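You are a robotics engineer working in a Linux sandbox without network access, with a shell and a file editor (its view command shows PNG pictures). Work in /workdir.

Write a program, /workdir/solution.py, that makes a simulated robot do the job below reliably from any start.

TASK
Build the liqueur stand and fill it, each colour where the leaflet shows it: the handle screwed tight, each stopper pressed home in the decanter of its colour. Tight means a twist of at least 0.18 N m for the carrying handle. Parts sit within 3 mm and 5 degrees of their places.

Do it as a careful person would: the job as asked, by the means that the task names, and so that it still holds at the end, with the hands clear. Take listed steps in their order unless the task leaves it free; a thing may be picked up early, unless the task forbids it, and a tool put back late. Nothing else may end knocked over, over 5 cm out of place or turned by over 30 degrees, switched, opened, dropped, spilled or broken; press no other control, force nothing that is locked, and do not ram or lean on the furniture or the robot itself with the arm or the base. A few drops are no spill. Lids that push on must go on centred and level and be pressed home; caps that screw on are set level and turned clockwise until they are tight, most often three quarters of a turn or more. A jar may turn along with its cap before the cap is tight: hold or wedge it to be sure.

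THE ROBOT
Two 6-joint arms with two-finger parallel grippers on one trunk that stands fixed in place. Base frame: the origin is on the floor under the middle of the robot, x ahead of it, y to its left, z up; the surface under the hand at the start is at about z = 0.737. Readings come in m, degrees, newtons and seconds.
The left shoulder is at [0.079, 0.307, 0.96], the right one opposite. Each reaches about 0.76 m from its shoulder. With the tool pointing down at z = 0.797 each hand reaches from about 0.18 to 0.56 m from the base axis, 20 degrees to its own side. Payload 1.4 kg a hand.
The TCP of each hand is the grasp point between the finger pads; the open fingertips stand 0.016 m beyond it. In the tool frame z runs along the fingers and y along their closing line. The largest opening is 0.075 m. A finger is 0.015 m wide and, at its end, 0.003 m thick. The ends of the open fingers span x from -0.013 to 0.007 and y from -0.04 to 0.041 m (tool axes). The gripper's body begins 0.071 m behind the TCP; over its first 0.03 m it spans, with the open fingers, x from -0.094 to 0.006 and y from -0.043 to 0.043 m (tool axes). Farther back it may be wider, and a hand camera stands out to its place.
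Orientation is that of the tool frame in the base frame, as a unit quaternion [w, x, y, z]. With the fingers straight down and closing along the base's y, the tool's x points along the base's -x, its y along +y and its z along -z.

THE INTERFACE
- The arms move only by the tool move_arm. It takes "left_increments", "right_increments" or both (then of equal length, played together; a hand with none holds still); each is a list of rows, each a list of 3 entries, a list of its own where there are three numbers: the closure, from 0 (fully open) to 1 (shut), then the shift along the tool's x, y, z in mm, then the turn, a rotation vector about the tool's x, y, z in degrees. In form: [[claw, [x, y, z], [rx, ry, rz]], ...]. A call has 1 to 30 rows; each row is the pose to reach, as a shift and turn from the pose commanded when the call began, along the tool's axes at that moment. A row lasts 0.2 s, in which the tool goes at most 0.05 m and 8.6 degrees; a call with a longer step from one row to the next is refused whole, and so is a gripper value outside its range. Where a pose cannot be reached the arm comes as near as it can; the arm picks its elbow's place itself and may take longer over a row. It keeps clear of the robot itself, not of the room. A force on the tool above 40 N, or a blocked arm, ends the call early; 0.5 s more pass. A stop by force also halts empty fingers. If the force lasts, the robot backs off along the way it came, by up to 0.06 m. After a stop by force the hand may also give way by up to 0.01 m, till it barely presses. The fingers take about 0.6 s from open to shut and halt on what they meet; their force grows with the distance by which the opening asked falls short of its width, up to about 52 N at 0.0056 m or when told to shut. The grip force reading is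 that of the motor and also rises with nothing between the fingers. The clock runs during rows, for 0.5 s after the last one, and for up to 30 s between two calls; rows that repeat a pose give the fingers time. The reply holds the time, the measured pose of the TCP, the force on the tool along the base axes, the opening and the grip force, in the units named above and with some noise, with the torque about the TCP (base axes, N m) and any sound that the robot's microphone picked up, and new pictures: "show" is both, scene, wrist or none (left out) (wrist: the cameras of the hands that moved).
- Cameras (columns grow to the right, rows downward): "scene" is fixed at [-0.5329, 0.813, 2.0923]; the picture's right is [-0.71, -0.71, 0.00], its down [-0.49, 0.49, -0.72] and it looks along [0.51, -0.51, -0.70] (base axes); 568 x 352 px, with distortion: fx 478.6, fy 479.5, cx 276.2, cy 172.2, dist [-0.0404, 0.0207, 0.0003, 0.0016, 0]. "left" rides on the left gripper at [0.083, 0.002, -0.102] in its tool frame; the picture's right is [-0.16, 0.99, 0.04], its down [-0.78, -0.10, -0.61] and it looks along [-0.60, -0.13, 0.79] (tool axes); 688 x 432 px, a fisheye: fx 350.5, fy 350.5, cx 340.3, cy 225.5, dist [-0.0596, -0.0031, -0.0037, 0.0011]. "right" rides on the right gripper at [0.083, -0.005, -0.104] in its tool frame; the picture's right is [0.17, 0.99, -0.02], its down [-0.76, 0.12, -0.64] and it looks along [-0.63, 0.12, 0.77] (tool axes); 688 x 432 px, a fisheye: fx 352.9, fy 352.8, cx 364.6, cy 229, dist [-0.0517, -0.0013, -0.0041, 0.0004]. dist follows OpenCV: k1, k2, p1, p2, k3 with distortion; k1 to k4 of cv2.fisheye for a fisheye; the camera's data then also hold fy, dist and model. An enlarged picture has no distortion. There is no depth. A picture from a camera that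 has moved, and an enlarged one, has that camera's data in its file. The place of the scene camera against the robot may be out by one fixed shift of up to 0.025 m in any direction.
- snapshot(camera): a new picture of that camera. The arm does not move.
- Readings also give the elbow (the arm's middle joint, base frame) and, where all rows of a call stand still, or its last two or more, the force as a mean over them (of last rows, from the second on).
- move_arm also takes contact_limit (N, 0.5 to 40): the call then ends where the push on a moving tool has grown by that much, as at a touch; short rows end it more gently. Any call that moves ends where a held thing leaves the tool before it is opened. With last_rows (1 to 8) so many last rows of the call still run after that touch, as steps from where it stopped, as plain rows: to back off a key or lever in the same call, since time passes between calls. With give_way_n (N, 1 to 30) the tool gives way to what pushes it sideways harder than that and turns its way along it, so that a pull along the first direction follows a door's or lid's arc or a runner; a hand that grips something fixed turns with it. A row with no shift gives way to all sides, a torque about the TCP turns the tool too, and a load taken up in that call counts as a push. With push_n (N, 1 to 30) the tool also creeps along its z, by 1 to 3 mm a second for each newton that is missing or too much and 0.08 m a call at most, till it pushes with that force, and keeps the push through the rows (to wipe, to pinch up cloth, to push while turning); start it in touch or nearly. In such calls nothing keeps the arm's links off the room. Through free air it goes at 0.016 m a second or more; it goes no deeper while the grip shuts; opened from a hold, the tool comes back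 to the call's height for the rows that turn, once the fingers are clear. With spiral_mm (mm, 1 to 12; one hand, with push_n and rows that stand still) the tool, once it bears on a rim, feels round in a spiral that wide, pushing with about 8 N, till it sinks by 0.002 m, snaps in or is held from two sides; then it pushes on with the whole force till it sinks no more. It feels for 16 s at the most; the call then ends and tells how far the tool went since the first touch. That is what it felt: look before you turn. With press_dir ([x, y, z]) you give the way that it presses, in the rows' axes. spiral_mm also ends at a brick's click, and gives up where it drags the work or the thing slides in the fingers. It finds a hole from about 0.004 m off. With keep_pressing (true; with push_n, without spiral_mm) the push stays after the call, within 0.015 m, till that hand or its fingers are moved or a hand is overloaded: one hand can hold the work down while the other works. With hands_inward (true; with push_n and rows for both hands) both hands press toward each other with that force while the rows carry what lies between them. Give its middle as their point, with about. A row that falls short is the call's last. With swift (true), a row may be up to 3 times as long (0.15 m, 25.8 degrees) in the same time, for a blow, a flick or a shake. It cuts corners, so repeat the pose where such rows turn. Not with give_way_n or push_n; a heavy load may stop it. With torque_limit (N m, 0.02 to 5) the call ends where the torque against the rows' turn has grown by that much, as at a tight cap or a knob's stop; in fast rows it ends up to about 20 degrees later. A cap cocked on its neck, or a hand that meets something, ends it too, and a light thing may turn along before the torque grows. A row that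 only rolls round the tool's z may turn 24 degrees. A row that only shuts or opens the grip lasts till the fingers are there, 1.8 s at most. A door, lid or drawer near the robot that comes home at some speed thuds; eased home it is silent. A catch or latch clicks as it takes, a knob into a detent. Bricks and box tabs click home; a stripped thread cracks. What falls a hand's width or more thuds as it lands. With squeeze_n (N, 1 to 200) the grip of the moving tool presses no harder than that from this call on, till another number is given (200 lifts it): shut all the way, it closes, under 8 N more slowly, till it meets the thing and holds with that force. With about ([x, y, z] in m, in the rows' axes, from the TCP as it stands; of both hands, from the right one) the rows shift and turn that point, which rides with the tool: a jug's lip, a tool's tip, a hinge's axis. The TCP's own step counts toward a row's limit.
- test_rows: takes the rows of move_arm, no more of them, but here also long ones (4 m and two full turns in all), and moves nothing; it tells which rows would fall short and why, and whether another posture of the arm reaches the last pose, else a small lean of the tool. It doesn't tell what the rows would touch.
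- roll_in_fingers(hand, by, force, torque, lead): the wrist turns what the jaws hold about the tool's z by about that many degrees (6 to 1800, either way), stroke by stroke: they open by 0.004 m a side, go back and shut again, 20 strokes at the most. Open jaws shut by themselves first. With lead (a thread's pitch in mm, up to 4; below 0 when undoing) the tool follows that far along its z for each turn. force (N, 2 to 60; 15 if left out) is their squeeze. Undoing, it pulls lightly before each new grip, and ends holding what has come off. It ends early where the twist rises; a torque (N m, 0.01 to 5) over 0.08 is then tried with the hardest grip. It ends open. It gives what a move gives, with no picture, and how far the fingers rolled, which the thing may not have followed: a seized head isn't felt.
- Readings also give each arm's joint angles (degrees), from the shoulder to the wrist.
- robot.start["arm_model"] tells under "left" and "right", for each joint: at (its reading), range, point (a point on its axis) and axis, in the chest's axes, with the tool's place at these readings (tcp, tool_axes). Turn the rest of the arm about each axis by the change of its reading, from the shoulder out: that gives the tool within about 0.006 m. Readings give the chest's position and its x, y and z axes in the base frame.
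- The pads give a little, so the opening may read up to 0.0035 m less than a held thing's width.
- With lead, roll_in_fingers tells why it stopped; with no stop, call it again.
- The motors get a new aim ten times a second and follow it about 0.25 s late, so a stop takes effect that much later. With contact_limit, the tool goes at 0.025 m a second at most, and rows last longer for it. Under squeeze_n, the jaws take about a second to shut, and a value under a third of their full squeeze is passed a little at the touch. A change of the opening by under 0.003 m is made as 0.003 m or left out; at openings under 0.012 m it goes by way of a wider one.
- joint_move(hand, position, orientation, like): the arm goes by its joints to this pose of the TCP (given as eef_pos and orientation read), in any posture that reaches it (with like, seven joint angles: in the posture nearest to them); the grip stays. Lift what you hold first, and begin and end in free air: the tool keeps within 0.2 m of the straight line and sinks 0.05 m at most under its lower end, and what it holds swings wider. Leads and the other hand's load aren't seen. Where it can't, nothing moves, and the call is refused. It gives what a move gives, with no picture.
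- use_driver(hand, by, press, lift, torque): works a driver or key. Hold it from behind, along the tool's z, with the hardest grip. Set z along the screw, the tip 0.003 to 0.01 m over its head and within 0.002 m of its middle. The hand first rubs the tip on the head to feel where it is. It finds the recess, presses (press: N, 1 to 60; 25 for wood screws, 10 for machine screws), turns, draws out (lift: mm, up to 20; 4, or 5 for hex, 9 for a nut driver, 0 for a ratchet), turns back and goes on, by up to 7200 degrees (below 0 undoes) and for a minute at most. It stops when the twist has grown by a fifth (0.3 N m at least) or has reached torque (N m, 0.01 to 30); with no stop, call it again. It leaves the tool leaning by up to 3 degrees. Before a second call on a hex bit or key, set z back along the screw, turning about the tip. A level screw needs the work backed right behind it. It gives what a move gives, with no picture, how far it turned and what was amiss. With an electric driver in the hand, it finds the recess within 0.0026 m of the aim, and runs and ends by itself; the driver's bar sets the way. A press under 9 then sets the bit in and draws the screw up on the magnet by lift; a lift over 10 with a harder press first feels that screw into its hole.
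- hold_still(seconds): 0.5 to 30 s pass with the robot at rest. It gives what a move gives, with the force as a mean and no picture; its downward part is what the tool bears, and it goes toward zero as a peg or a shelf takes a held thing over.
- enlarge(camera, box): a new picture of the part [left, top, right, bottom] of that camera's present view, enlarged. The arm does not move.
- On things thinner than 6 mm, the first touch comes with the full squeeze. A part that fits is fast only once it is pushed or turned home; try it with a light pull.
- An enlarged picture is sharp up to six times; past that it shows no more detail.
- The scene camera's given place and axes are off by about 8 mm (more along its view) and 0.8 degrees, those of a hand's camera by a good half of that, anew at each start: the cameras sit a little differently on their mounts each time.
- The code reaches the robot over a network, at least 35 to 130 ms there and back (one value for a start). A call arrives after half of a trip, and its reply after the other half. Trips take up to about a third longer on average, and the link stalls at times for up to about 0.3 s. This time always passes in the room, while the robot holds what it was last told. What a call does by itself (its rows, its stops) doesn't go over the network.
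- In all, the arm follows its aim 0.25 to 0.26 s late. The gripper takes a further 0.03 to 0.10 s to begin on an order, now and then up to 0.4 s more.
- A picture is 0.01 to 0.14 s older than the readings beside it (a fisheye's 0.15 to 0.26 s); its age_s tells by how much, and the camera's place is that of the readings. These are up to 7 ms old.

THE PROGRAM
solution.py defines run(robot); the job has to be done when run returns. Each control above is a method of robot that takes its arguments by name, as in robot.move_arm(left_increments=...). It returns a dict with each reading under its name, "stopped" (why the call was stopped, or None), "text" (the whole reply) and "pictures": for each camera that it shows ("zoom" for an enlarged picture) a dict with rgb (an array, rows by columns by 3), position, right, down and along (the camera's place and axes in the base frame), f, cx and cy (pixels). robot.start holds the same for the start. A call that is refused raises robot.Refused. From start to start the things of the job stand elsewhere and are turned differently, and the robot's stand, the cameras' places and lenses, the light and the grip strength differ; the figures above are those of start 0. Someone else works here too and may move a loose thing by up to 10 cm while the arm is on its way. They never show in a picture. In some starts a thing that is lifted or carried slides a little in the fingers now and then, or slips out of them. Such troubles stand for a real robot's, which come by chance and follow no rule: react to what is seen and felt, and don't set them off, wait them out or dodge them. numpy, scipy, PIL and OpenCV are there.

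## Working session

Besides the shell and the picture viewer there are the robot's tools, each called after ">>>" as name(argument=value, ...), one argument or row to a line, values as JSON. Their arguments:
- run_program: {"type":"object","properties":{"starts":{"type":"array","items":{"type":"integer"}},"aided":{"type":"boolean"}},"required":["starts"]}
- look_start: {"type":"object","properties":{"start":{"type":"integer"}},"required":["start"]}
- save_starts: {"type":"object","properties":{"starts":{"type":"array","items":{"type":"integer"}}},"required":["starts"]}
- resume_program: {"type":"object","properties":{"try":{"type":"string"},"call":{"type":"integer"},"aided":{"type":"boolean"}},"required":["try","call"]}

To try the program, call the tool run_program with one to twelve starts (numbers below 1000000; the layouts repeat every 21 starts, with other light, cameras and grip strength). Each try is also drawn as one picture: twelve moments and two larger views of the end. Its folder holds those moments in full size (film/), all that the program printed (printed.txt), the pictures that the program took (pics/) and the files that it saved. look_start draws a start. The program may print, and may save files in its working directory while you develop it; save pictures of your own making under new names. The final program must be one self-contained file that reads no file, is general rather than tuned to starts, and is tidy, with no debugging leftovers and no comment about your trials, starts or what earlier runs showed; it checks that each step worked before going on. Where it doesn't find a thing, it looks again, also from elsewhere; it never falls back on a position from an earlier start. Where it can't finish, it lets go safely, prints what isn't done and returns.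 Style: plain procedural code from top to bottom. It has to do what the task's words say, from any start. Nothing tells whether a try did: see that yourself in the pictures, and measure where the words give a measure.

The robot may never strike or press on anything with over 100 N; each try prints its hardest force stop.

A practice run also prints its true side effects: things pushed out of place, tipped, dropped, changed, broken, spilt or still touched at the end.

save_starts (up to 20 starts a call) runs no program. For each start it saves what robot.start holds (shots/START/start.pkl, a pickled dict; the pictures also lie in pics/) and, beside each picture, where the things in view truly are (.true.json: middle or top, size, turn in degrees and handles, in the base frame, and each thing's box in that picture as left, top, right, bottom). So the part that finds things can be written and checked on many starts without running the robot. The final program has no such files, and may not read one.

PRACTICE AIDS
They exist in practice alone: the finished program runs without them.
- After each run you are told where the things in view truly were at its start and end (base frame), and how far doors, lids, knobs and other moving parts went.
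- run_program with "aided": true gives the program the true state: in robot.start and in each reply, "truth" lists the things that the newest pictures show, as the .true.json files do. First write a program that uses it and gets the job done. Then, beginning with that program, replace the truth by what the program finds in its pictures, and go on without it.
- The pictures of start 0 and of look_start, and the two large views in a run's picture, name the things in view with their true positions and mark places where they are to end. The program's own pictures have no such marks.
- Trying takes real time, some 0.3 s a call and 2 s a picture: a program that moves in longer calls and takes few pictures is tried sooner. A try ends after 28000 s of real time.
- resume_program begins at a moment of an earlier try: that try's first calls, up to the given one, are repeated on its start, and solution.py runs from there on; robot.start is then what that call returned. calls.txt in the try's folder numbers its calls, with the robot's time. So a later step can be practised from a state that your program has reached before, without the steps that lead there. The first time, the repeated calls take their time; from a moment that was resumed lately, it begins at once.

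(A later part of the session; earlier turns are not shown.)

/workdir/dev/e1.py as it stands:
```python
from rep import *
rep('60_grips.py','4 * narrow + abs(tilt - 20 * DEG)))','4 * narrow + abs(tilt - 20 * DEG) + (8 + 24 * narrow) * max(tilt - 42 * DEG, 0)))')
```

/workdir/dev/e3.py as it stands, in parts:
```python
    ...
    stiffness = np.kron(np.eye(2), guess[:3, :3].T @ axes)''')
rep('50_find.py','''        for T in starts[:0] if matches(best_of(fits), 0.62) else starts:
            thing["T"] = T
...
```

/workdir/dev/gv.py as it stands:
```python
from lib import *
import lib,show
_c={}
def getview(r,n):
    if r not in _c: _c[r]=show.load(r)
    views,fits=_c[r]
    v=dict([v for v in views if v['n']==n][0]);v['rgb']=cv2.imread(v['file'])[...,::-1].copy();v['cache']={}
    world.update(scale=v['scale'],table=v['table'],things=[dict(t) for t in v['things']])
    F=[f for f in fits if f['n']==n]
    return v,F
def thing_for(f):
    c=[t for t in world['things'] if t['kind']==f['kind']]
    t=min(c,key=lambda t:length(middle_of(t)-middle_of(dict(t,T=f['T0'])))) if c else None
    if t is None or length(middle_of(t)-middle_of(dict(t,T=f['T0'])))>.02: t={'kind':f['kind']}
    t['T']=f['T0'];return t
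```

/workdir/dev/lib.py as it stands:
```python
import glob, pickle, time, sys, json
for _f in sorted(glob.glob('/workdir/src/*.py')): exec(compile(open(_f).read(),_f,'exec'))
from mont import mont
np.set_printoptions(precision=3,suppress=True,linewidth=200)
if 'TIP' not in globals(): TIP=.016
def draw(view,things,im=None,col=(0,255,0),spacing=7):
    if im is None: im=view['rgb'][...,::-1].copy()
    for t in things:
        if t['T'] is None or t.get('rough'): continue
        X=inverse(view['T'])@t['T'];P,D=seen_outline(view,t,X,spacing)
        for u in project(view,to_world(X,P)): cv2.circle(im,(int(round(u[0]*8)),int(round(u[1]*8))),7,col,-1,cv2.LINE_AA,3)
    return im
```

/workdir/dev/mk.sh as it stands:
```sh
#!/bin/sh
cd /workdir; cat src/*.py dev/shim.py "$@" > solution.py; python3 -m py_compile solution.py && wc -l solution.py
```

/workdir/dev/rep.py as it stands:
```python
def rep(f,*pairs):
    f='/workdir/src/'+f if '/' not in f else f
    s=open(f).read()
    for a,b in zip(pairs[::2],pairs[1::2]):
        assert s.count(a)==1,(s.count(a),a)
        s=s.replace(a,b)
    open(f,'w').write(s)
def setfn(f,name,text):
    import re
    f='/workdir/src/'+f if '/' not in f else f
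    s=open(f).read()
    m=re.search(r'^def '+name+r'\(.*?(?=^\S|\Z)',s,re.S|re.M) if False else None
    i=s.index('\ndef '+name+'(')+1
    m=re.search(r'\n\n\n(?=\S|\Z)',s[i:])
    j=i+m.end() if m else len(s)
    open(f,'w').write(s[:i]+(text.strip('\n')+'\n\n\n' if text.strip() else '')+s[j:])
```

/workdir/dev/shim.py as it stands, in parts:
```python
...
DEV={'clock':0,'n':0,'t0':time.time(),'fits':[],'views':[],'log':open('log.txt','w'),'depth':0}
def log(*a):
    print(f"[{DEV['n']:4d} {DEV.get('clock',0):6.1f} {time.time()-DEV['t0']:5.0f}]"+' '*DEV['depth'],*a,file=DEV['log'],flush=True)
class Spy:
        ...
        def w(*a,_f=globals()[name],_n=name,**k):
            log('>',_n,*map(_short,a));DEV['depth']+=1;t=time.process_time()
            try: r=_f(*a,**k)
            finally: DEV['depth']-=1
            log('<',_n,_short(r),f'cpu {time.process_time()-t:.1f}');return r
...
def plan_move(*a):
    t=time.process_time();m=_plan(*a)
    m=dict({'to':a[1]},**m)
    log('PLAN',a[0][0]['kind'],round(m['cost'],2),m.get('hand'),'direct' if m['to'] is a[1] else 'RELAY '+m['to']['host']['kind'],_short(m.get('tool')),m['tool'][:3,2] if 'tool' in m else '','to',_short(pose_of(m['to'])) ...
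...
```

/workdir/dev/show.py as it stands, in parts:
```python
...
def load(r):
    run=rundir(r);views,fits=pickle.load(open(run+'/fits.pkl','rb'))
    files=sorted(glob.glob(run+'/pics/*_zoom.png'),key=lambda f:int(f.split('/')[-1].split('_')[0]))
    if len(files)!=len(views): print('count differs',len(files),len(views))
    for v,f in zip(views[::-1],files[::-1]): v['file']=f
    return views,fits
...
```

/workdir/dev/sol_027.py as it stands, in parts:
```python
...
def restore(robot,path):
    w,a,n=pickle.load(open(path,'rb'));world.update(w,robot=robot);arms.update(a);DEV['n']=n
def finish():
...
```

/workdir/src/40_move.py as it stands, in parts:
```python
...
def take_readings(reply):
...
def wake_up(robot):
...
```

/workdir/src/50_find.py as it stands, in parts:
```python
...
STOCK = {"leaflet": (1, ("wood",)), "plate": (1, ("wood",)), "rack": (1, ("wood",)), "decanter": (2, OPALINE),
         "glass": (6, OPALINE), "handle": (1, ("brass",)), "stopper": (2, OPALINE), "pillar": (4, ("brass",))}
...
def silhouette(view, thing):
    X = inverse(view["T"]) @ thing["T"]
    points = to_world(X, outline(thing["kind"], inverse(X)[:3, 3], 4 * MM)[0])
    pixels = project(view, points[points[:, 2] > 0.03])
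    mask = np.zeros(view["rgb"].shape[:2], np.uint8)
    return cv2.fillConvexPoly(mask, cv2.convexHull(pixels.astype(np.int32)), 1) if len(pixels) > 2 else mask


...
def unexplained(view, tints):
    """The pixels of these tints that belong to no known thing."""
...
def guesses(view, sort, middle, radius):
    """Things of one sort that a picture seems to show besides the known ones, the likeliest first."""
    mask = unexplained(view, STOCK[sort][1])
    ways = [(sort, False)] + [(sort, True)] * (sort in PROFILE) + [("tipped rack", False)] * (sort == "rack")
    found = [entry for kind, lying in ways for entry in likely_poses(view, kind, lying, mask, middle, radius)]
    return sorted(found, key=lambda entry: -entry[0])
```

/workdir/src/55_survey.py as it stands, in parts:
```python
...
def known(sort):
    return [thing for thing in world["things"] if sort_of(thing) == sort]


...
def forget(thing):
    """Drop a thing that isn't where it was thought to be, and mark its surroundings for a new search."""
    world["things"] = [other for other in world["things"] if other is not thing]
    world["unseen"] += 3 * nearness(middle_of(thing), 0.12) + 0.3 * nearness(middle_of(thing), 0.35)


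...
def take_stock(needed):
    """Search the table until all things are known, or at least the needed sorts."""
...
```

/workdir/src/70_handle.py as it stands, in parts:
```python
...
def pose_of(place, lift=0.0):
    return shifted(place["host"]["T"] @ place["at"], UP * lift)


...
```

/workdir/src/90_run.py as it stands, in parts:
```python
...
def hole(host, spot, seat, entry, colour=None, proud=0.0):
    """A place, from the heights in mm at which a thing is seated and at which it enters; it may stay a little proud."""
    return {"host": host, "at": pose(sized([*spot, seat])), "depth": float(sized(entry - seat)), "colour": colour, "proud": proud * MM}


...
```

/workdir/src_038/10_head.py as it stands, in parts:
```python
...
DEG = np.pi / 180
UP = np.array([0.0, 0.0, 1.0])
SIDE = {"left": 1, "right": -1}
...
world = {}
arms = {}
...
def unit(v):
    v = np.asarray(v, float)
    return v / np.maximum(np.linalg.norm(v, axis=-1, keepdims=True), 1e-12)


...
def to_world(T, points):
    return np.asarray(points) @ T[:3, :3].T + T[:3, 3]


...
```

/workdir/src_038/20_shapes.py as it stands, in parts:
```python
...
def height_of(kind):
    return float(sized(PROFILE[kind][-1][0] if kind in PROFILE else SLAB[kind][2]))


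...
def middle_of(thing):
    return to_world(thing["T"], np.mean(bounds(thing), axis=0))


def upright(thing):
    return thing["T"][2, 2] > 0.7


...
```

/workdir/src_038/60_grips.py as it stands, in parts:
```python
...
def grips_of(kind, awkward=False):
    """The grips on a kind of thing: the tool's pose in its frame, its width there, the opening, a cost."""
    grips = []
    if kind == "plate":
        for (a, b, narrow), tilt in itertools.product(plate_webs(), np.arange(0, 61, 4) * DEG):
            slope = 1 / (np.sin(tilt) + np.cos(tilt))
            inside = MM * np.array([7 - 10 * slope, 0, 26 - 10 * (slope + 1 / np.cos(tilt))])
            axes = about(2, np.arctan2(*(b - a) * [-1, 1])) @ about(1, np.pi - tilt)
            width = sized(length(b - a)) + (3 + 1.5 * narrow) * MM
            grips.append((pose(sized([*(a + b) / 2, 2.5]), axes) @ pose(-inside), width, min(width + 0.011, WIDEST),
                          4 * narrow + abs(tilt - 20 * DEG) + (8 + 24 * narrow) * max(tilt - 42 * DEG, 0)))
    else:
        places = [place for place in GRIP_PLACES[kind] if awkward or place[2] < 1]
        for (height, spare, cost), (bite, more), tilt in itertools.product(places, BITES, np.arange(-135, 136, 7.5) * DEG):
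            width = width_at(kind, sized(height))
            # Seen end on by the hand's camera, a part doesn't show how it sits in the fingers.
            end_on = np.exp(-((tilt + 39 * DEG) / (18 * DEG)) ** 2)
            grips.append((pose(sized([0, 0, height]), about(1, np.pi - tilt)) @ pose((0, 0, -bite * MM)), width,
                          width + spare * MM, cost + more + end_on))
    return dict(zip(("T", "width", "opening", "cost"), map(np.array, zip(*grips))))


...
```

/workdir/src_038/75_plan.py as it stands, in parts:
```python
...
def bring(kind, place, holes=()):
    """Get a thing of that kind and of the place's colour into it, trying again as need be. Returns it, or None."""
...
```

```bash
cd /workdir/dev; cat > eo.py <<'EOF'
"""Angle between the held thing's axis and the line of sight, against failed sinks."""
from gv import *
import re,collections
rows=collections.defaultdict(list)
for d in sorted(glob.glob('/workdir/runs/0*_start*')):
    if int(d.split('/')[-1][:3])<29 or not glob.glob(d+'/fits.pkl'): continue
    views,fits=pickle.load(open(d+'/fits.pkl','rb'));cur=None
    for l in open(d+'/log.txt'):
        m=re.match(r'\[\s*(\d+)',l)
        if not m: continue
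        n=int(m[1])
        if ' MOVE ' in l: w=l.split('MOVE')[1].split();kind,cost,host=w[0],w[1],w[3]
        if '> lead_in' in l: cur=[n,0,0]
        if cur and '< sink False' in l: cur[1]+=1
        if cur and '< lead_in' in l:
            F=[f for f in fits if cur[0]<f['n']<=n and f['by']=='measure_in_hand']
            if F and host!='table' and kind!='plate':
                f=max(F,key=lambda f:f['match']);X=f['X'];world['scale']=views[-1]['scale'];top=to_world(X,UP*height_of(kind)*.85)
                rows[kind].append((np.degrees(np.arccos(abs(unit(top)@X[:3,2]))),cur[1],d[-12:],cost))
            cur=None
for k,R in rows.items():
    A=np.array([r[:2] for r in R])
    print(k,[(lo,int(s.sum()),int((A[s,1]>0).sum())) for lo,hi in((0,8),(8,14),(14,20),(20,30),(30,45),(45,91)) for s in[(A[:,0]>=lo)&(A[:,0]<hi)]])
print([(round(r[0]),)+r[1:] for r in sorted(rows['handle'])[:14]])
EOF
timeout 500 python3 eo.py; sed -n 1,135p ../src/75_plan.py
```

```text
pillar [(0, 0, 0), (8, 1, 0), (14, 3, 1), (20, 3, 1), (30, 93, 2), (45, 154, 8)]
handle [(0, 2, 1), (8, 2, 0), (14, 5, 1), (20, 14, 0), (30, 8, 0), (45, 39, 0)]
glass [(0, 10, 1), (8, 3, 0), (14, 2, 0), (20, 28, 0), (30, 74, 0), (45, 261, 0)]
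decanter [(0, 2, 0), (8, 1, 0), (14, 0, 0), (20, 0, 0), (30, 1, 0), (45, 112, 2)]
stopper [(0, 0, 0), (8, 2, 0), (14, 5, 0), (20, 9, 0), (30, 17, 0), (45, 79, 0)]
[(6, 2, '047_start470', '2.2'), (7, 0, '031_start226', '1.33'), (10, 0, '029_start159', '3.71'), (13, 0, '030_start182', '0.9'), (15, 0, '037_start344', '2.35'), (16, 0, '029_start153', '0.96'), (16, 0, '033_start218', '2.37'), (17, 1, '031_start174', '0.94'), (18, 0, '030_start170', '1.02'), (21, 0, '031_start203', '1.02'), (22, 0, '033_start223', '1.57'), (22, 0, '033_start224', '1.67'), (22, 0, '032_start217', '1.16'), (22, 0, '038_start357', '1.2')]
# ---------------------------------------------------------------- planning the moves

TABLE = {"kind": "table", "T": pose()}
RELAY_COST = 1.2
SHOVE = 0.05
NO_MOVE = {"cost": np.inf}
BASE_SHIFTS = [(0, 0, 0)] + [about(2, angle * DEG) @ [-far, 0, 0] for far in (0.02, 0.038) for angle in (-80, -40, 0, 40, 80)]
BASE_TURNS = np.arange(-24, 25, 8) * DEG


def place_costs(thing, place, grips):
    return {hand: rate_grips(hand, thing, pose_of(place), grips, place["depth"] + LEAD_IN)[0] for hand in SIDE}


def best_grip(thing, T, grips, costs):
    """The cheapest way to hold a thing at T, given what each hand's grips cost at the move's other end."""
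    best = NO_MOVE
    for hand, cost in costs.items():
        usable = some_grips(dict(grips, cost=grips["cost"] + cost), np.isfinite(cost))
        if len(usable["cost"]):
            here, tools = rate_grips(hand, thing, T, usable)
            i = np.argmin(here + usable["cost"])
            if here[i] + usable["cost"][i] < best["cost"]:
                best = dict(some_grips(usable, i), cost=here[i] + usable["cost"][i], hand=hand, thing=thing, tool=tools[i])
    return best


def on_table(T):
    return {"host": TABLE, "at": T, "depth": 0.0, "proud": 0.0 if T[2, 2] > 0.7 else 0.01}


def spare_places(thing, count):
    """Some places where a thing could be set down for a while: on bare table, or for the plate on its rest."""
    kind, chance, cells = thing["kind"], world["chance"], world["cells"]
    if kind == "plate":
        steps = chance.uniform(-1, 1, (12 * count, 6)) * (0, 0, 1.6, 0.016, 0.045, 0)
        steps[:, 3] *= np.cos(steps[:, 2])
        poses = shifted(known("rest")[0]["T"] @ nudge(steps), UP * height_of("rest"))
        room = clearance(placed_balls(poses, thing_balls(kind)), obstacles(thing, *known("rest")))
        return [on_table(T) for T in poses[room > 4 * MM]]
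    taken = clearance(np.append(cells + UP * 0.01, 0 * cells[..., :1], axis=2)[..., None, :], obstacles()) < 0.035
    cells = cells[cv2.erode(np.uint8((world["bare"] > 0) | taken), np.ones((3, 3), np.uint8), borderValue=0) > 0]
    places = []
    for _ in range(count):
        lying = kind in ("stopper", "pillar") or (not upright(thing) and chance.random() < 0.5)
        poses = shifted(resting_poses(kind, lying, 24)[chance.integers(24)], cells)
        room = clearance(placed_balls(poses, thing_balls(kind)), obstacles(thing))
        cost = length(cells[:, :2] - chance.normal((0.42, 0), (0.08, 0.25))) - 3 * room
        if (room > 0.015).any():
            places.append(on_table(poses[np.argmin(cost + 9 * (room <= 0.015))]))
    return places


def cheapest(moves):
    return min(moves, key=lambda move: move["cost"], default=NO_MOVE)


def moves_to(thing, stops, grips):
    """The best move of a thing to each of some places that it can reach."""
    rated = {hand: rate_grips(hand, thing, thing["T"], grips) for hand in SIDE}
    grips, costs = dict(grips, index=np.arange(len(grips["T"]))), {hand: rated[hand][0] for hand in SIDE}
    moves = [dict(best_grip(thing, pose_of(stop), grips, costs), to=stop) for stop in stops]
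    return [dict(move, tool=rated[move["hand"]][1][move["index"]]) for move in moves if np.isfinite(move["cost"])]


def later_costs(things, holes):
    """For each of the things, how much harder it gets to fill the holes with the others once that one is used."""
    if not 0 < len(holes) < len(things):
        return np.zeros(len(things))
    grips = grips_of(things[0]["kind"])
    costs = [[min(best_grip(thing, thing["T"], grips, there)["cost"], 6) for thing in things]
             for there in (place_costs(things[0], place, grips) for place in holes)]
    totals = {order: sum(row[i] for row, i in zip(costs, order)) for order in itertools.permutations(range(len(things)), len(holes))}
    without = np.array([min(total for order, total in totals.items() if i not in order) for i in range(len(things))])
    return without - without.min()


def plan_move(things, place, holes):
    """The best first move that brings one of the things to a place: straight there, or by way of a stop."""
    moves, later = [], dict(zip(map(id, things), later_costs(things, [h for h in holes if h["colour"] == place["colour"]])))
    for awkward, count, good_enough in ((False, 12, 3.5), (True, 16, 7), (True, 40, 20)):
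        grips = grips_of(things[0]["kind"], awkward)
        there = place_costs(things[0], place, grips)
        moves += [dict(best_grip(thing, thing["T"], grips, there), to=place) for thing in things]
        if cheapest(moves)["cost"] > good_enough:
            stops = [dict(stop, onward=RELAY_COST + best_grip(things[0], pose_of(stop), grips, there)["cost"])
                     for stop in holes + spare_places(things[0], count)]
            stops = [stop for stop in stops if stop["onward"] < cheapest(moves)["cost"]]
            for thing in things:
                first = any_grips(thing) if good_enough > 7 else grips
                moves += [dict(move, cost=move["cost"] + move["to"]["onward"]) for move in moves_to(thing, stops, first)]
        if cheapest(moves)["cost"] < good_enough + RELAY_COST:
            break
    return min(moves, key=lambda move: move["cost"] + later.get(id(move.get("thing")), 0))


def cost_among(things, thing, grips=None):
    """What the easiest grip on a thing would cost if only these other things were there."""
    present, world["things"] = world["things"], things
    grips = grips or any_grips(thing)
    cost = best_grip(thing, thing["T"], grips, dict.fromkeys(SIDE, 0 * grips["cost"]))["cost"]
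    world["things"] = present
    return cost


def move_away(thing, point):
    """The best move of a thing to a handy place that is well away from a point."""
    grips = grips_of(thing["kind"])
    stops = [stop for stop in spare_places(thing, 40) if length(stop["at"][:3, 3] - point) > 0.24
             and cost_among(obstacles(thing), dict(thing, T=stop["at"]), grips) < 1]
    return cheapest(moves_to(thing, stops, any_grips(thing)))


def shove_along(thing, way):
    """The best push of a lying thing along a way with shut fingers; the handier it lies then, the cheaper."""
    path = shifted(thing["T"], np.outer([0.4, 0.7, 1], way * SHOVE))
    if clearance(placed_balls(path, thing_balls(thing["kind"])), obstacles(thing)).min() < 5 * MM:
        return NO_MOVE
    behind = middle_of(thing) - np.outer(np.arange(0, 0.1, MM), way)
    behind = behind[np.argmax(distance(thing, to_local(thing["T"], behind)) > 0.014)]
    push, moves = way * (SHOVE + 0.008), []
    for hand in SIDE:
        x, y, _ = to_local(SHOULDER[hand], behind)
        yaw, pitch, roll = world["chance"].uniform((-0.6, 1.9, -1.7), (0.6, 3.1, 1.7), (8000, 3)).T
        tools = pose(behind, about(2, yaw + np.arctan2(y, x)) @ about(1, pitch) @ about(2, roll)) @ pose((0, 0, 3 * MM - TIP))
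        cost = np.zeros(len(tools))
        for step in np.outer([0, 1, 0.5], push):
            free = np.isfinite(cost)
            cost[free] += rate_tools(hand, shifted(tools[free], step), 0 * cost[free], thing, shifted(thing["T"], step), HOVER) / 3
        moves.append({"cost": cost.min(), "hand": hand, "thing": thing, "tool": tools[cost.argmin()], "push": push})
    move, shoved = cheapest(moves), dict(thing, T=path[-1])
    if np.isfinite(move["cost"]):
        move["cost"] += min(cost_among(obstacles(thing), shoved, grips_of(thing["kind"], awkward=True)), 5)
        move["cost"] += 150 * max(min(length((middle_of(shoved) - SHOULDER[hand][:3, 3])[:2]) for hand in SIDE) - 0.64, 0)
    return dict(move, width=0.0, opening=0.0)
```

```bash
cd /workdir/dev; python3 - <<'EOF'
from rep import *
rep('60_grips.py','''            # Seen end on by the hand's camera, a part doesn't show how it sits in the fingers.
            end_on = np.exp(-((tilt + 39 * DEG) / (18 * DEG)) ** 2)
''','''            # Seen end on by the hand's camera, a part doesn't show how it sits in the fingers; a knob even hides the rest.
            end_on = np.exp(-((tilt + 39 * DEG) / (18 * DEG)) ** 2)
            end_on += 3.5 * end_on ** 3 * (kind == "handle")
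''')
rep('50_find.py','''    mask = unexplained(view, STOCK[sort][1])
''','''    mask = unexplained(view, STOCK[sort][1])
    # The tint of brass doesn't stand out from the plate, so a lost handle is sought all over it.
    for plate in known("plate") * (sort == "handle" and not known(sort)):
        mask |= silhouette(view, plate)
''')
EOF
grep -l restore *.py; cat y2.py; grep -n "def wake_up" -A22 ../src/*.py; ls ../runs/047_start470/ck_*
```

```text
shim.py
sim.py
sol_027.py
x4.py
x5.py
x6.py
x8.py
x9.py
y1.py
y2.py
_play=play
def play(h,*a,**k):
    r=_play(h,*a,**k);A=arms[h]
    if sys._getframe(1).f_code.co_name in('push_down',):
        d=(to_world(tool_pose(h),FINGER_CORNER)-DEV['top'])*1000;f=unit(tool_pose(h)[:3,2]*[1,1,0])
        DEV['line']+=f" {A['force'][2]:.0f}N({d@f:.1f},{np.cross(f,d)[2]:.1f},{d[2]:.1f})"+(r or '')
    return r
def pm(stopper,tilt):
    tilts, moves = np.array([tilt]) * DEG, []
    over_top = pose(UP * (height_of("stopper") + 3 * MM), about(1, np.pi - tilts)) @ pose(-FINGER_CORNER)
    grips = {"T": over_top, "width": 0 * tilts, "opening": 0 * tilts}
    for hand in SIDE:
        cost, tools = rate_grips(hand, stopper, stopper["T"], grips)
        q = joints_for(hand, tools)
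        aims = pushing_down(q, FIRM_PUSH)
        cost += 5 * length(aims - q) + 20 * np.maximum(2 * DEG - leeway(aims), 0)
        i = np.argmin(cost)
        moves.append(dict(some_grips(grips, i), cost=cost[i], hand=hand, thing=stopper, tool=tools[i]))
    return cheapest(moves)
def main(robot):
    restore(robot,CK);take_readings(robot.start)
    for col,tilt in (('pink',44),('blue',20),('blue',32),('blue',44),('blue',56)):
        s=[t for t in known('stopper') if t['colour']==col and t.get('mounted')][0]
        m=pm(s,tilt);h=m['hand'];DEV['line']=''
        if np.isfinite(m['cost']) and grasp(m):
            DEV['top']=to_world(s['T'],UP*height_of('stopper'))
            push_down(h);rise(h)
        print(col,tilt,h,round(m['cost'],2),DEV['line'],sits_in(h,s,s['place']),world['snaps'])
../src/40_move.py:24:def wake_up(robot):
../src/40_move.py-25-    world.clear()
../src/40_move.py-26-    world.update(robot=robot, scale=1.0, table=TABLE_HEIGHT, things=[], sightings=[], views=[], templates={},
../src/40_move.py-27-                 failures=[], chance=np.random.default_rng(0))
../src/40_move.py-28-    for hand in SIDE:
../src/40_move.py-29-        lens = robot.start["pictures"][hand]
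../src/40_move.py-30-        arms[hand] = {"errors": USUAL_ERRORS, "lens": lens, "mount": inverse(read_pose(robot.start, hand)) @ picture_pose(lens),
../src/40_move.py-31-                      "q": np.zeros(6), "drift": np.zeros(6), "opening": WIDEST, "held": None}
../src/40_move.py-32-    take_readings(robot.start)
../src/40_move.py-33-    for arm in arms.values():
../src/40_move.py-34-        arm["aim"] = arm["q"]
../src/40_move.py-35-
../src/40_move.py-36-
../src/40_move.py-37-def play(hand, postures, openings=None, **options):
../src/40_move.py-38-    """Run through postures, a row each. Returns why the arm was stopped, or None."""
../src/40_move.py-39-    arm, robot = arms[hand], world["robot"]
../src/40_move.py-40-    openings = np.broadcast_to(arm["opening"] if openings is None else openings, len(postures))
../src/40_move.py-41-    for first in range(0, len(postures), 30):
../src/40_move.py-42-        aims, widths = np.array(postures[first:first + 30]), openings[first:first + 30]
../src/40_move.py-43-        steps = as_nudge(inverse(link_frames(arm["aim"])[-1]) @ link_frames(aims)[-1])
../src/40_move.py-44-        rows = [[float(np.clip(1 - width / WIDEST, 0, 1)), (step[3:] / MM).tolist(), (step[:3] / DEG).tolist()]
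../src/40_move.py-45-                for step, width in zip(steps, widths)]
../src/40_move.py-46-        reply = robot.move_arm(**{hand + "_increments": rows}, **options)
../runs/047_start470/ck_116.pkl
../runs/047_start470/ck_145.pkl
../runs/047_start470/ck_167.pkl
../runs/047_start470/ck_190.pkl
../runs/047_start470/ck_215.pkl
../runs/047_start470/ck_406.pkl
../runs/047_start470/ck_432.pkl
../runs/047_start470/ck_457.pkl
../runs/047_start470/ck_483.pkl
../runs/047_start470/ck_507.pkl
../runs/047_start470/ck_528.pkl
../runs/047_start470/ck_551.pkl
../runs/047_start470/ck_559.pkl
../runs/047_start470/ck_585.pkl
../runs/047_start470/ck_612.pkl
../runs/047_start470/ck_672.pkl
../runs/047_start470/ck_715.pkl
../runs/047_start470/ck_95.pkl
```

```bash
cd /workdir/dev; python3 - <<'EOF'
from rep import *
rep('50_find.py','''    # The tint of brass doesn't stand out from the plate, so a lost handle is sought all over it.
    for plate in known("plate") * (sort == "handle" and not known(sort)):
        mask |= silhouette(view, plate)
''','''    # The tint of brass doesn't stand out from the plate, so a lost handle is sought all over it.
    if sort == "handle" and not known(sort) and any(plate.get("mounted") for plate in known("plate")):
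        mask |= silhouette(view, known("plate")[0])
''')
EOF
cat > y3.py <<'EOF'
import base64,zlib
def main(robot):
    w,a,n=pickle.loads(zlib.decompress(base64.b64decode(CK)));wake_up(robot);world.update(w,robot=robot)
    for h in SIDE: arms[h].update({k:v for k,v in a[h].items() if k not in('q','aim','width','opening')})
    take_readings(robot.start)
    for h in SIDE: arms[h]['aim']=arms[h]['q']
    plate,handle=known('plate')[0],known('handle')[0];stud=hole(plate,(0,0),8.5,17.3,proud=2)
    m=plan_move([handle],stud,[]);print('plan',m['cost'],m['to'] is stud,m['T'][:3,3]*1000)
    handle['T']=pose_of(stud);forget(handle)
    print(take_stock(['handle']),DEV['n'],[(middle_of(t),upright(t),t['match']) for t in known('handle')])
    if known('handle'): print(bool(bring('handle',stud)),DEV['n'])
EOF
python3 -c "
import base64,zlib
open('/tmp/ck.py','w').write('CK=%r\n'%base64.b64encode(zlib.compress(open('/workdir/runs/047_start470/ck_215.pkl','rb').read())))"; ./mk.sh /tmp/ck.py dev/y3.py
```

```text
2599 solution.py
```

>>> resume_program(
  try="046_start470",
  call=269,
)

```text
start 470: the program ran to its end; ended at 428 s after 0 calls; force stops 0; side effects: none; picture: runs/048_start470/film.png
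truly, at the start (base frame, m): liqueur stand base middle [0.471, -0.117, 0.78], turned 2.0 degrees; brass pillar middle [0.407, 0.166, 0.77], turned -41.0 degrees; brass pillar middle [0.308, 0.136, 0.77], turned -177.0 degrees; brass pillar middle [0.423, 0.297, 0.77], turned -60.0 degrees; brass pillar middle [0.501, -0.002, 0.77], turned -136.0 degrees; gallery plate middle [0.625, 0.192, 0.769], turned -72.0 degrees; opaline glass middle [0.53, -0.287, 0.774], turned 135.0 degrees; opaline glass middle [0.634, -0.315, 0.774], turned -119.0 degrees; opaline glass middle [0.36, -0.255, 0.774], turned 171.0 degrees; opaline glass middle [0.359, -0.332, 0.774], turned 131.0 degrees; opaline glass middle [0.377, -0.464, 0.774], turned -29.0 degrees; opaline glass middle [0.486, -0.478, 0.774], turned 63.0 degrees; opaline decanter middle [0.661, -0.097, 0.806], turned -1.0 degrees; opaline decanter middle [0.791, -0.503, 0.806], turned -178.0 degrees; carrying handle middle [0.662, -0.548, 0.762], turned -150.0 degrees; stopper middle [0.475, 0.077, 0.758], turned -87.0 degrees
truly, at the end (base frame, m): liqueur stand base middle [0.471, -0.117, 0.78], turned 2.0 degrees; brass pillar middle [0.574, -0.044, 0.781], turned -53.0 degrees; brass pillar middle [0.367, -0.191, 0.781], turned -94.0 degrees; brass pillar middle [0.579, -0.184, 0.781], turned 157.0 degrees; gallery plate middle [0.471, -0.118, 0.799], turned -178.0 degrees; opaline glass middle [0.53, -0.287, 0.774], turned 135.0 degrees; opaline glass middle [0.634, -0.315, 0.774], turned -119.0 degrees; opaline glass middle [0.36, -0.255, 0.774], turned 171.0 degrees; opaline glass middle [0.359, -0.332, 0.774], turned 131.0 degrees; opaline glass middle [0.377, -0.464, 0.774], turned -29.0 degrees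; opaline glass middle [0.486, -0.478, 0.774], turned 63.0 degrees; opaline decanter middle [0.661, -0.097, 0.806], turned -1.0 degrees; opaline decanter middle [0.791, -0.503, 0.806], turned -178.0 degrees; carrying handle middle [0.474, -0.144, 0.863], turned -108.0 degrees; stopper middle [0.475, 0.077, 0.758], turned -87.0 degrees; stopper middle [0.287, 0.055, 0.758], turned 50.0 degrees
CRASH KeyError: 'left'
```

```bash
cd /workdir/dev; python3 - <<'EOF'
s=open('y3.py').read()
s=s.replace("wake_up(robot);world.update(w,robot=robot)","world.update(w,robot=robot);arms.update(a)")
s=s.replace("    for h in SIDE: arms[h].update({k:v for k,v in a[h].items() if k not in('q','aim','width','opening')})\n","")
s=s.replace("arms[h]['aim']=arms[h]['q']","arms[h]['aim']=arms[h]['q'];arms[h]['opening']=arms[h]['width']")
open('y3.py','w').write(s)
EOF
./mk.sh /tmp/ck.py dev/y3.py
```

```text
2598 solution.py
```

>>> resume_program(
  try="046_start470",
  call=269,
)

```text
start 470: the program ran to its end; ended at 456 s after 23 calls; force stops 0; side effects: the hand isn't clear of liqueur handle; picture: runs/049_start470/film.png
truly, at the start (base frame, m): liqueur stand base middle [0.471, -0.117, 0.78], turned 2.0 degrees; brass pillar middle [0.407, 0.166, 0.77], turned -41.0 degrees; brass pillar middle [0.308, 0.136, 0.77], turned -177.0 degrees; brass pillar middle [0.423, 0.297, 0.77], turned -60.0 degrees; brass pillar middle [0.501, -0.002, 0.77], turned -136.0 degrees; gallery plate middle [0.625, 0.192, 0.769], turned -72.0 degrees; opaline glass middle [0.53, -0.287, 0.774], turned 135.0 degrees; opaline glass middle [0.634, -0.315, 0.774], turned -119.0 degrees; opaline glass middle [0.36, -0.255, 0.774], turned 171.0 degrees; opaline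 glass middle [0.359, -0.332, 0.774], turned 131.0 degrees; opaline glass middle [0.377, -0.464, 0.774], turned -29.0 degrees; opaline glass middle [0.486, -0.478, 0.774], turned 63.0 degrees; opaline decanter middle [0.661, -0.097, 0.806], turned -1.0 degrees; opaline decanter middle [0.791, -0.503, 0.806], turned -178.0 degrees; carrying handle middle [0.662, -0.548, 0.762], turned -150.0 degrees; stopper middle [0.475, 0.077, 0.758], turned -87.0 degrees
truly, at the end (base frame, m): liqueur stand base middle [0.471, -0.117, 0.78], turned 2.0 degrees; brass pillar middle [0.367, -0.191, 0.781], turned -94.0 degrees; brass pillar middle [0.363, -0.051, 0.781], turned 68.0 degrees; brass pillar middle [0.579, -0.183, 0.781], turned 157.0 degrees; gallery plate middle [0.471, -0.118, 0.799], turned -178.0 degrees; opaline glass middle [0.53, -0.287, 0.774], turned 135.0 degrees; opaline glass middle [0.634, -0.315, 0.774], turned -119.0 degrees; opaline glass middle [0.36, -0.255, 0.774], turned 171.0 degrees; opaline glass middle [0.359, -0.332, 0.774], turned 131.0 degrees; opaline glass middle [0.377, -0.464, 0.774], turned -29.0 degrees; opaline glass middle [0.486, -0.478, 0.774], turned 63.0 degrees; opaline decanter middle [0.661, -0.097, 0.806], turned -1.0 degrees; opaline decanter middle [0.791, -0.503, 0.806], turned -178.0 degrees; carrying handle middle [0.471, -0.117, 0.868], turned -102.0 degrees; stopper middle [0.475, 0.077, 0.758], turned -87.0 degrees; stopper middle [0.287, 0.055, 0.758], turned 50.0 degrees
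plan 2.6357581345867245 True [  9.53   0.   112.02]
True 3 [(array([ 0.48, -0.14,  0.86]), np.True_, np.float64(0.8278735280036926))]
True 23
```

>>> resume_program(
  try="046_start470",
  call=595,
)

```text
start 470: the program ran to its end; ended at 1277 s after 25 calls; force stops 0; side effects: none; picture: runs/050_start470/film.png
truly, at the start (base frame, m): liqueur stand base middle [0.471, -0.117, 0.78], turned 2.0 degrees; brass pillar middle [0.407, 0.166, 0.77], turned -41.0 degrees; brass pillar middle [0.308, 0.136, 0.77], turned -177.0 degrees; brass pillar middle [0.423, 0.297, 0.77], turned -60.0 degrees; brass pillar middle [0.501, -0.002, 0.77], turned -136.0 degrees; gallery plate middle [0.625, 0.192, 0.769], turned -72.0 degrees; opaline glass middle [0.53, -0.287, 0.774], turned 135.0 degrees; opaline glass middle [0.634, -0.315, 0.774], turned -119.0 degrees; opaline glass middle [0.36, -0.255, 0.774], turned 171.0 degrees; opaline glass middle [0.359, -0.332, 0.774], turned 131.0 degrees; opaline glass middle [0.377, -0.464, 0.774], turned -29.0 degrees; opaline glass middle [0.486, -0.478, 0.774], turned 63.0 degrees; opaline decanter middle [0.661, -0.097, 0.806], turned -1.0 degrees; opaline decanter middle [0.791, -0.503, 0.806], turned -178.0 degrees; carrying handle middle [0.662, -0.548, 0.762], turned -150.0 degrees; stopper middle [0.475, 0.077, 0.758], turned -87.0 degrees
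truly, at the end (base frame, m): liqueur stand base middle [0.471, -0.117, 0.78], turned 2.0 degrees; brass pillar middle [0.575, -0.045, 0.781], turned -53.0 degrees; brass pillar middle [0.367, -0.19, 0.781], turned -95.0 degrees; brass pillar middle [0.579, -0.184, 0.781], turned 157.0 degrees; gallery plate middle [0.471, -0.117, 0.799], turned -179.0 degrees; opaline glass middle [0.53, -0.287, 0.774], turned 135.0 degrees; opaline glass middle [0.634, -0.315, 0.774], turned -119.0 degrees; opaline glass middle [0.36, -0.255, 0.774], turned 171.0 degrees; opaline glass middle [0.359, -0.332, 0.774], turned 131.0 degrees; opaline glass middle [0.377, -0.464, 0.774], turned -29.0 degrees; opaline glass middle [0.486, -0.478, 0.774], turned 63.0 degrees; opaline decanter middle [0.661, -0.097, 0.806], turned -1.0 degrees; opaline decanter middle [0.791, -0.503, 0.806], turned -178.0 degrees; carrying handle middle [0.471, -0.117, 0.868], turned 106.0 degrees; stopper middle [0.475, 0.077, 0.758], turned -87.0 degrees; stopper middle [0.287, 0.055, 0.758], turned 50.0 degrees
plan 2.6357581345867245 True [  9.53   0.   112.02]
True 3 [(array([ 0.44, -0.08,  0.82]), np.False_, np.float64(0.8027395009994507))]
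True 25
```

```bash
cd /workdir; cat src/*.py > solution.py; python3 -m py_compile solution.py && wc -l solution.py; cp solution.py final_051.py
```

```text
2496 solution.py
```

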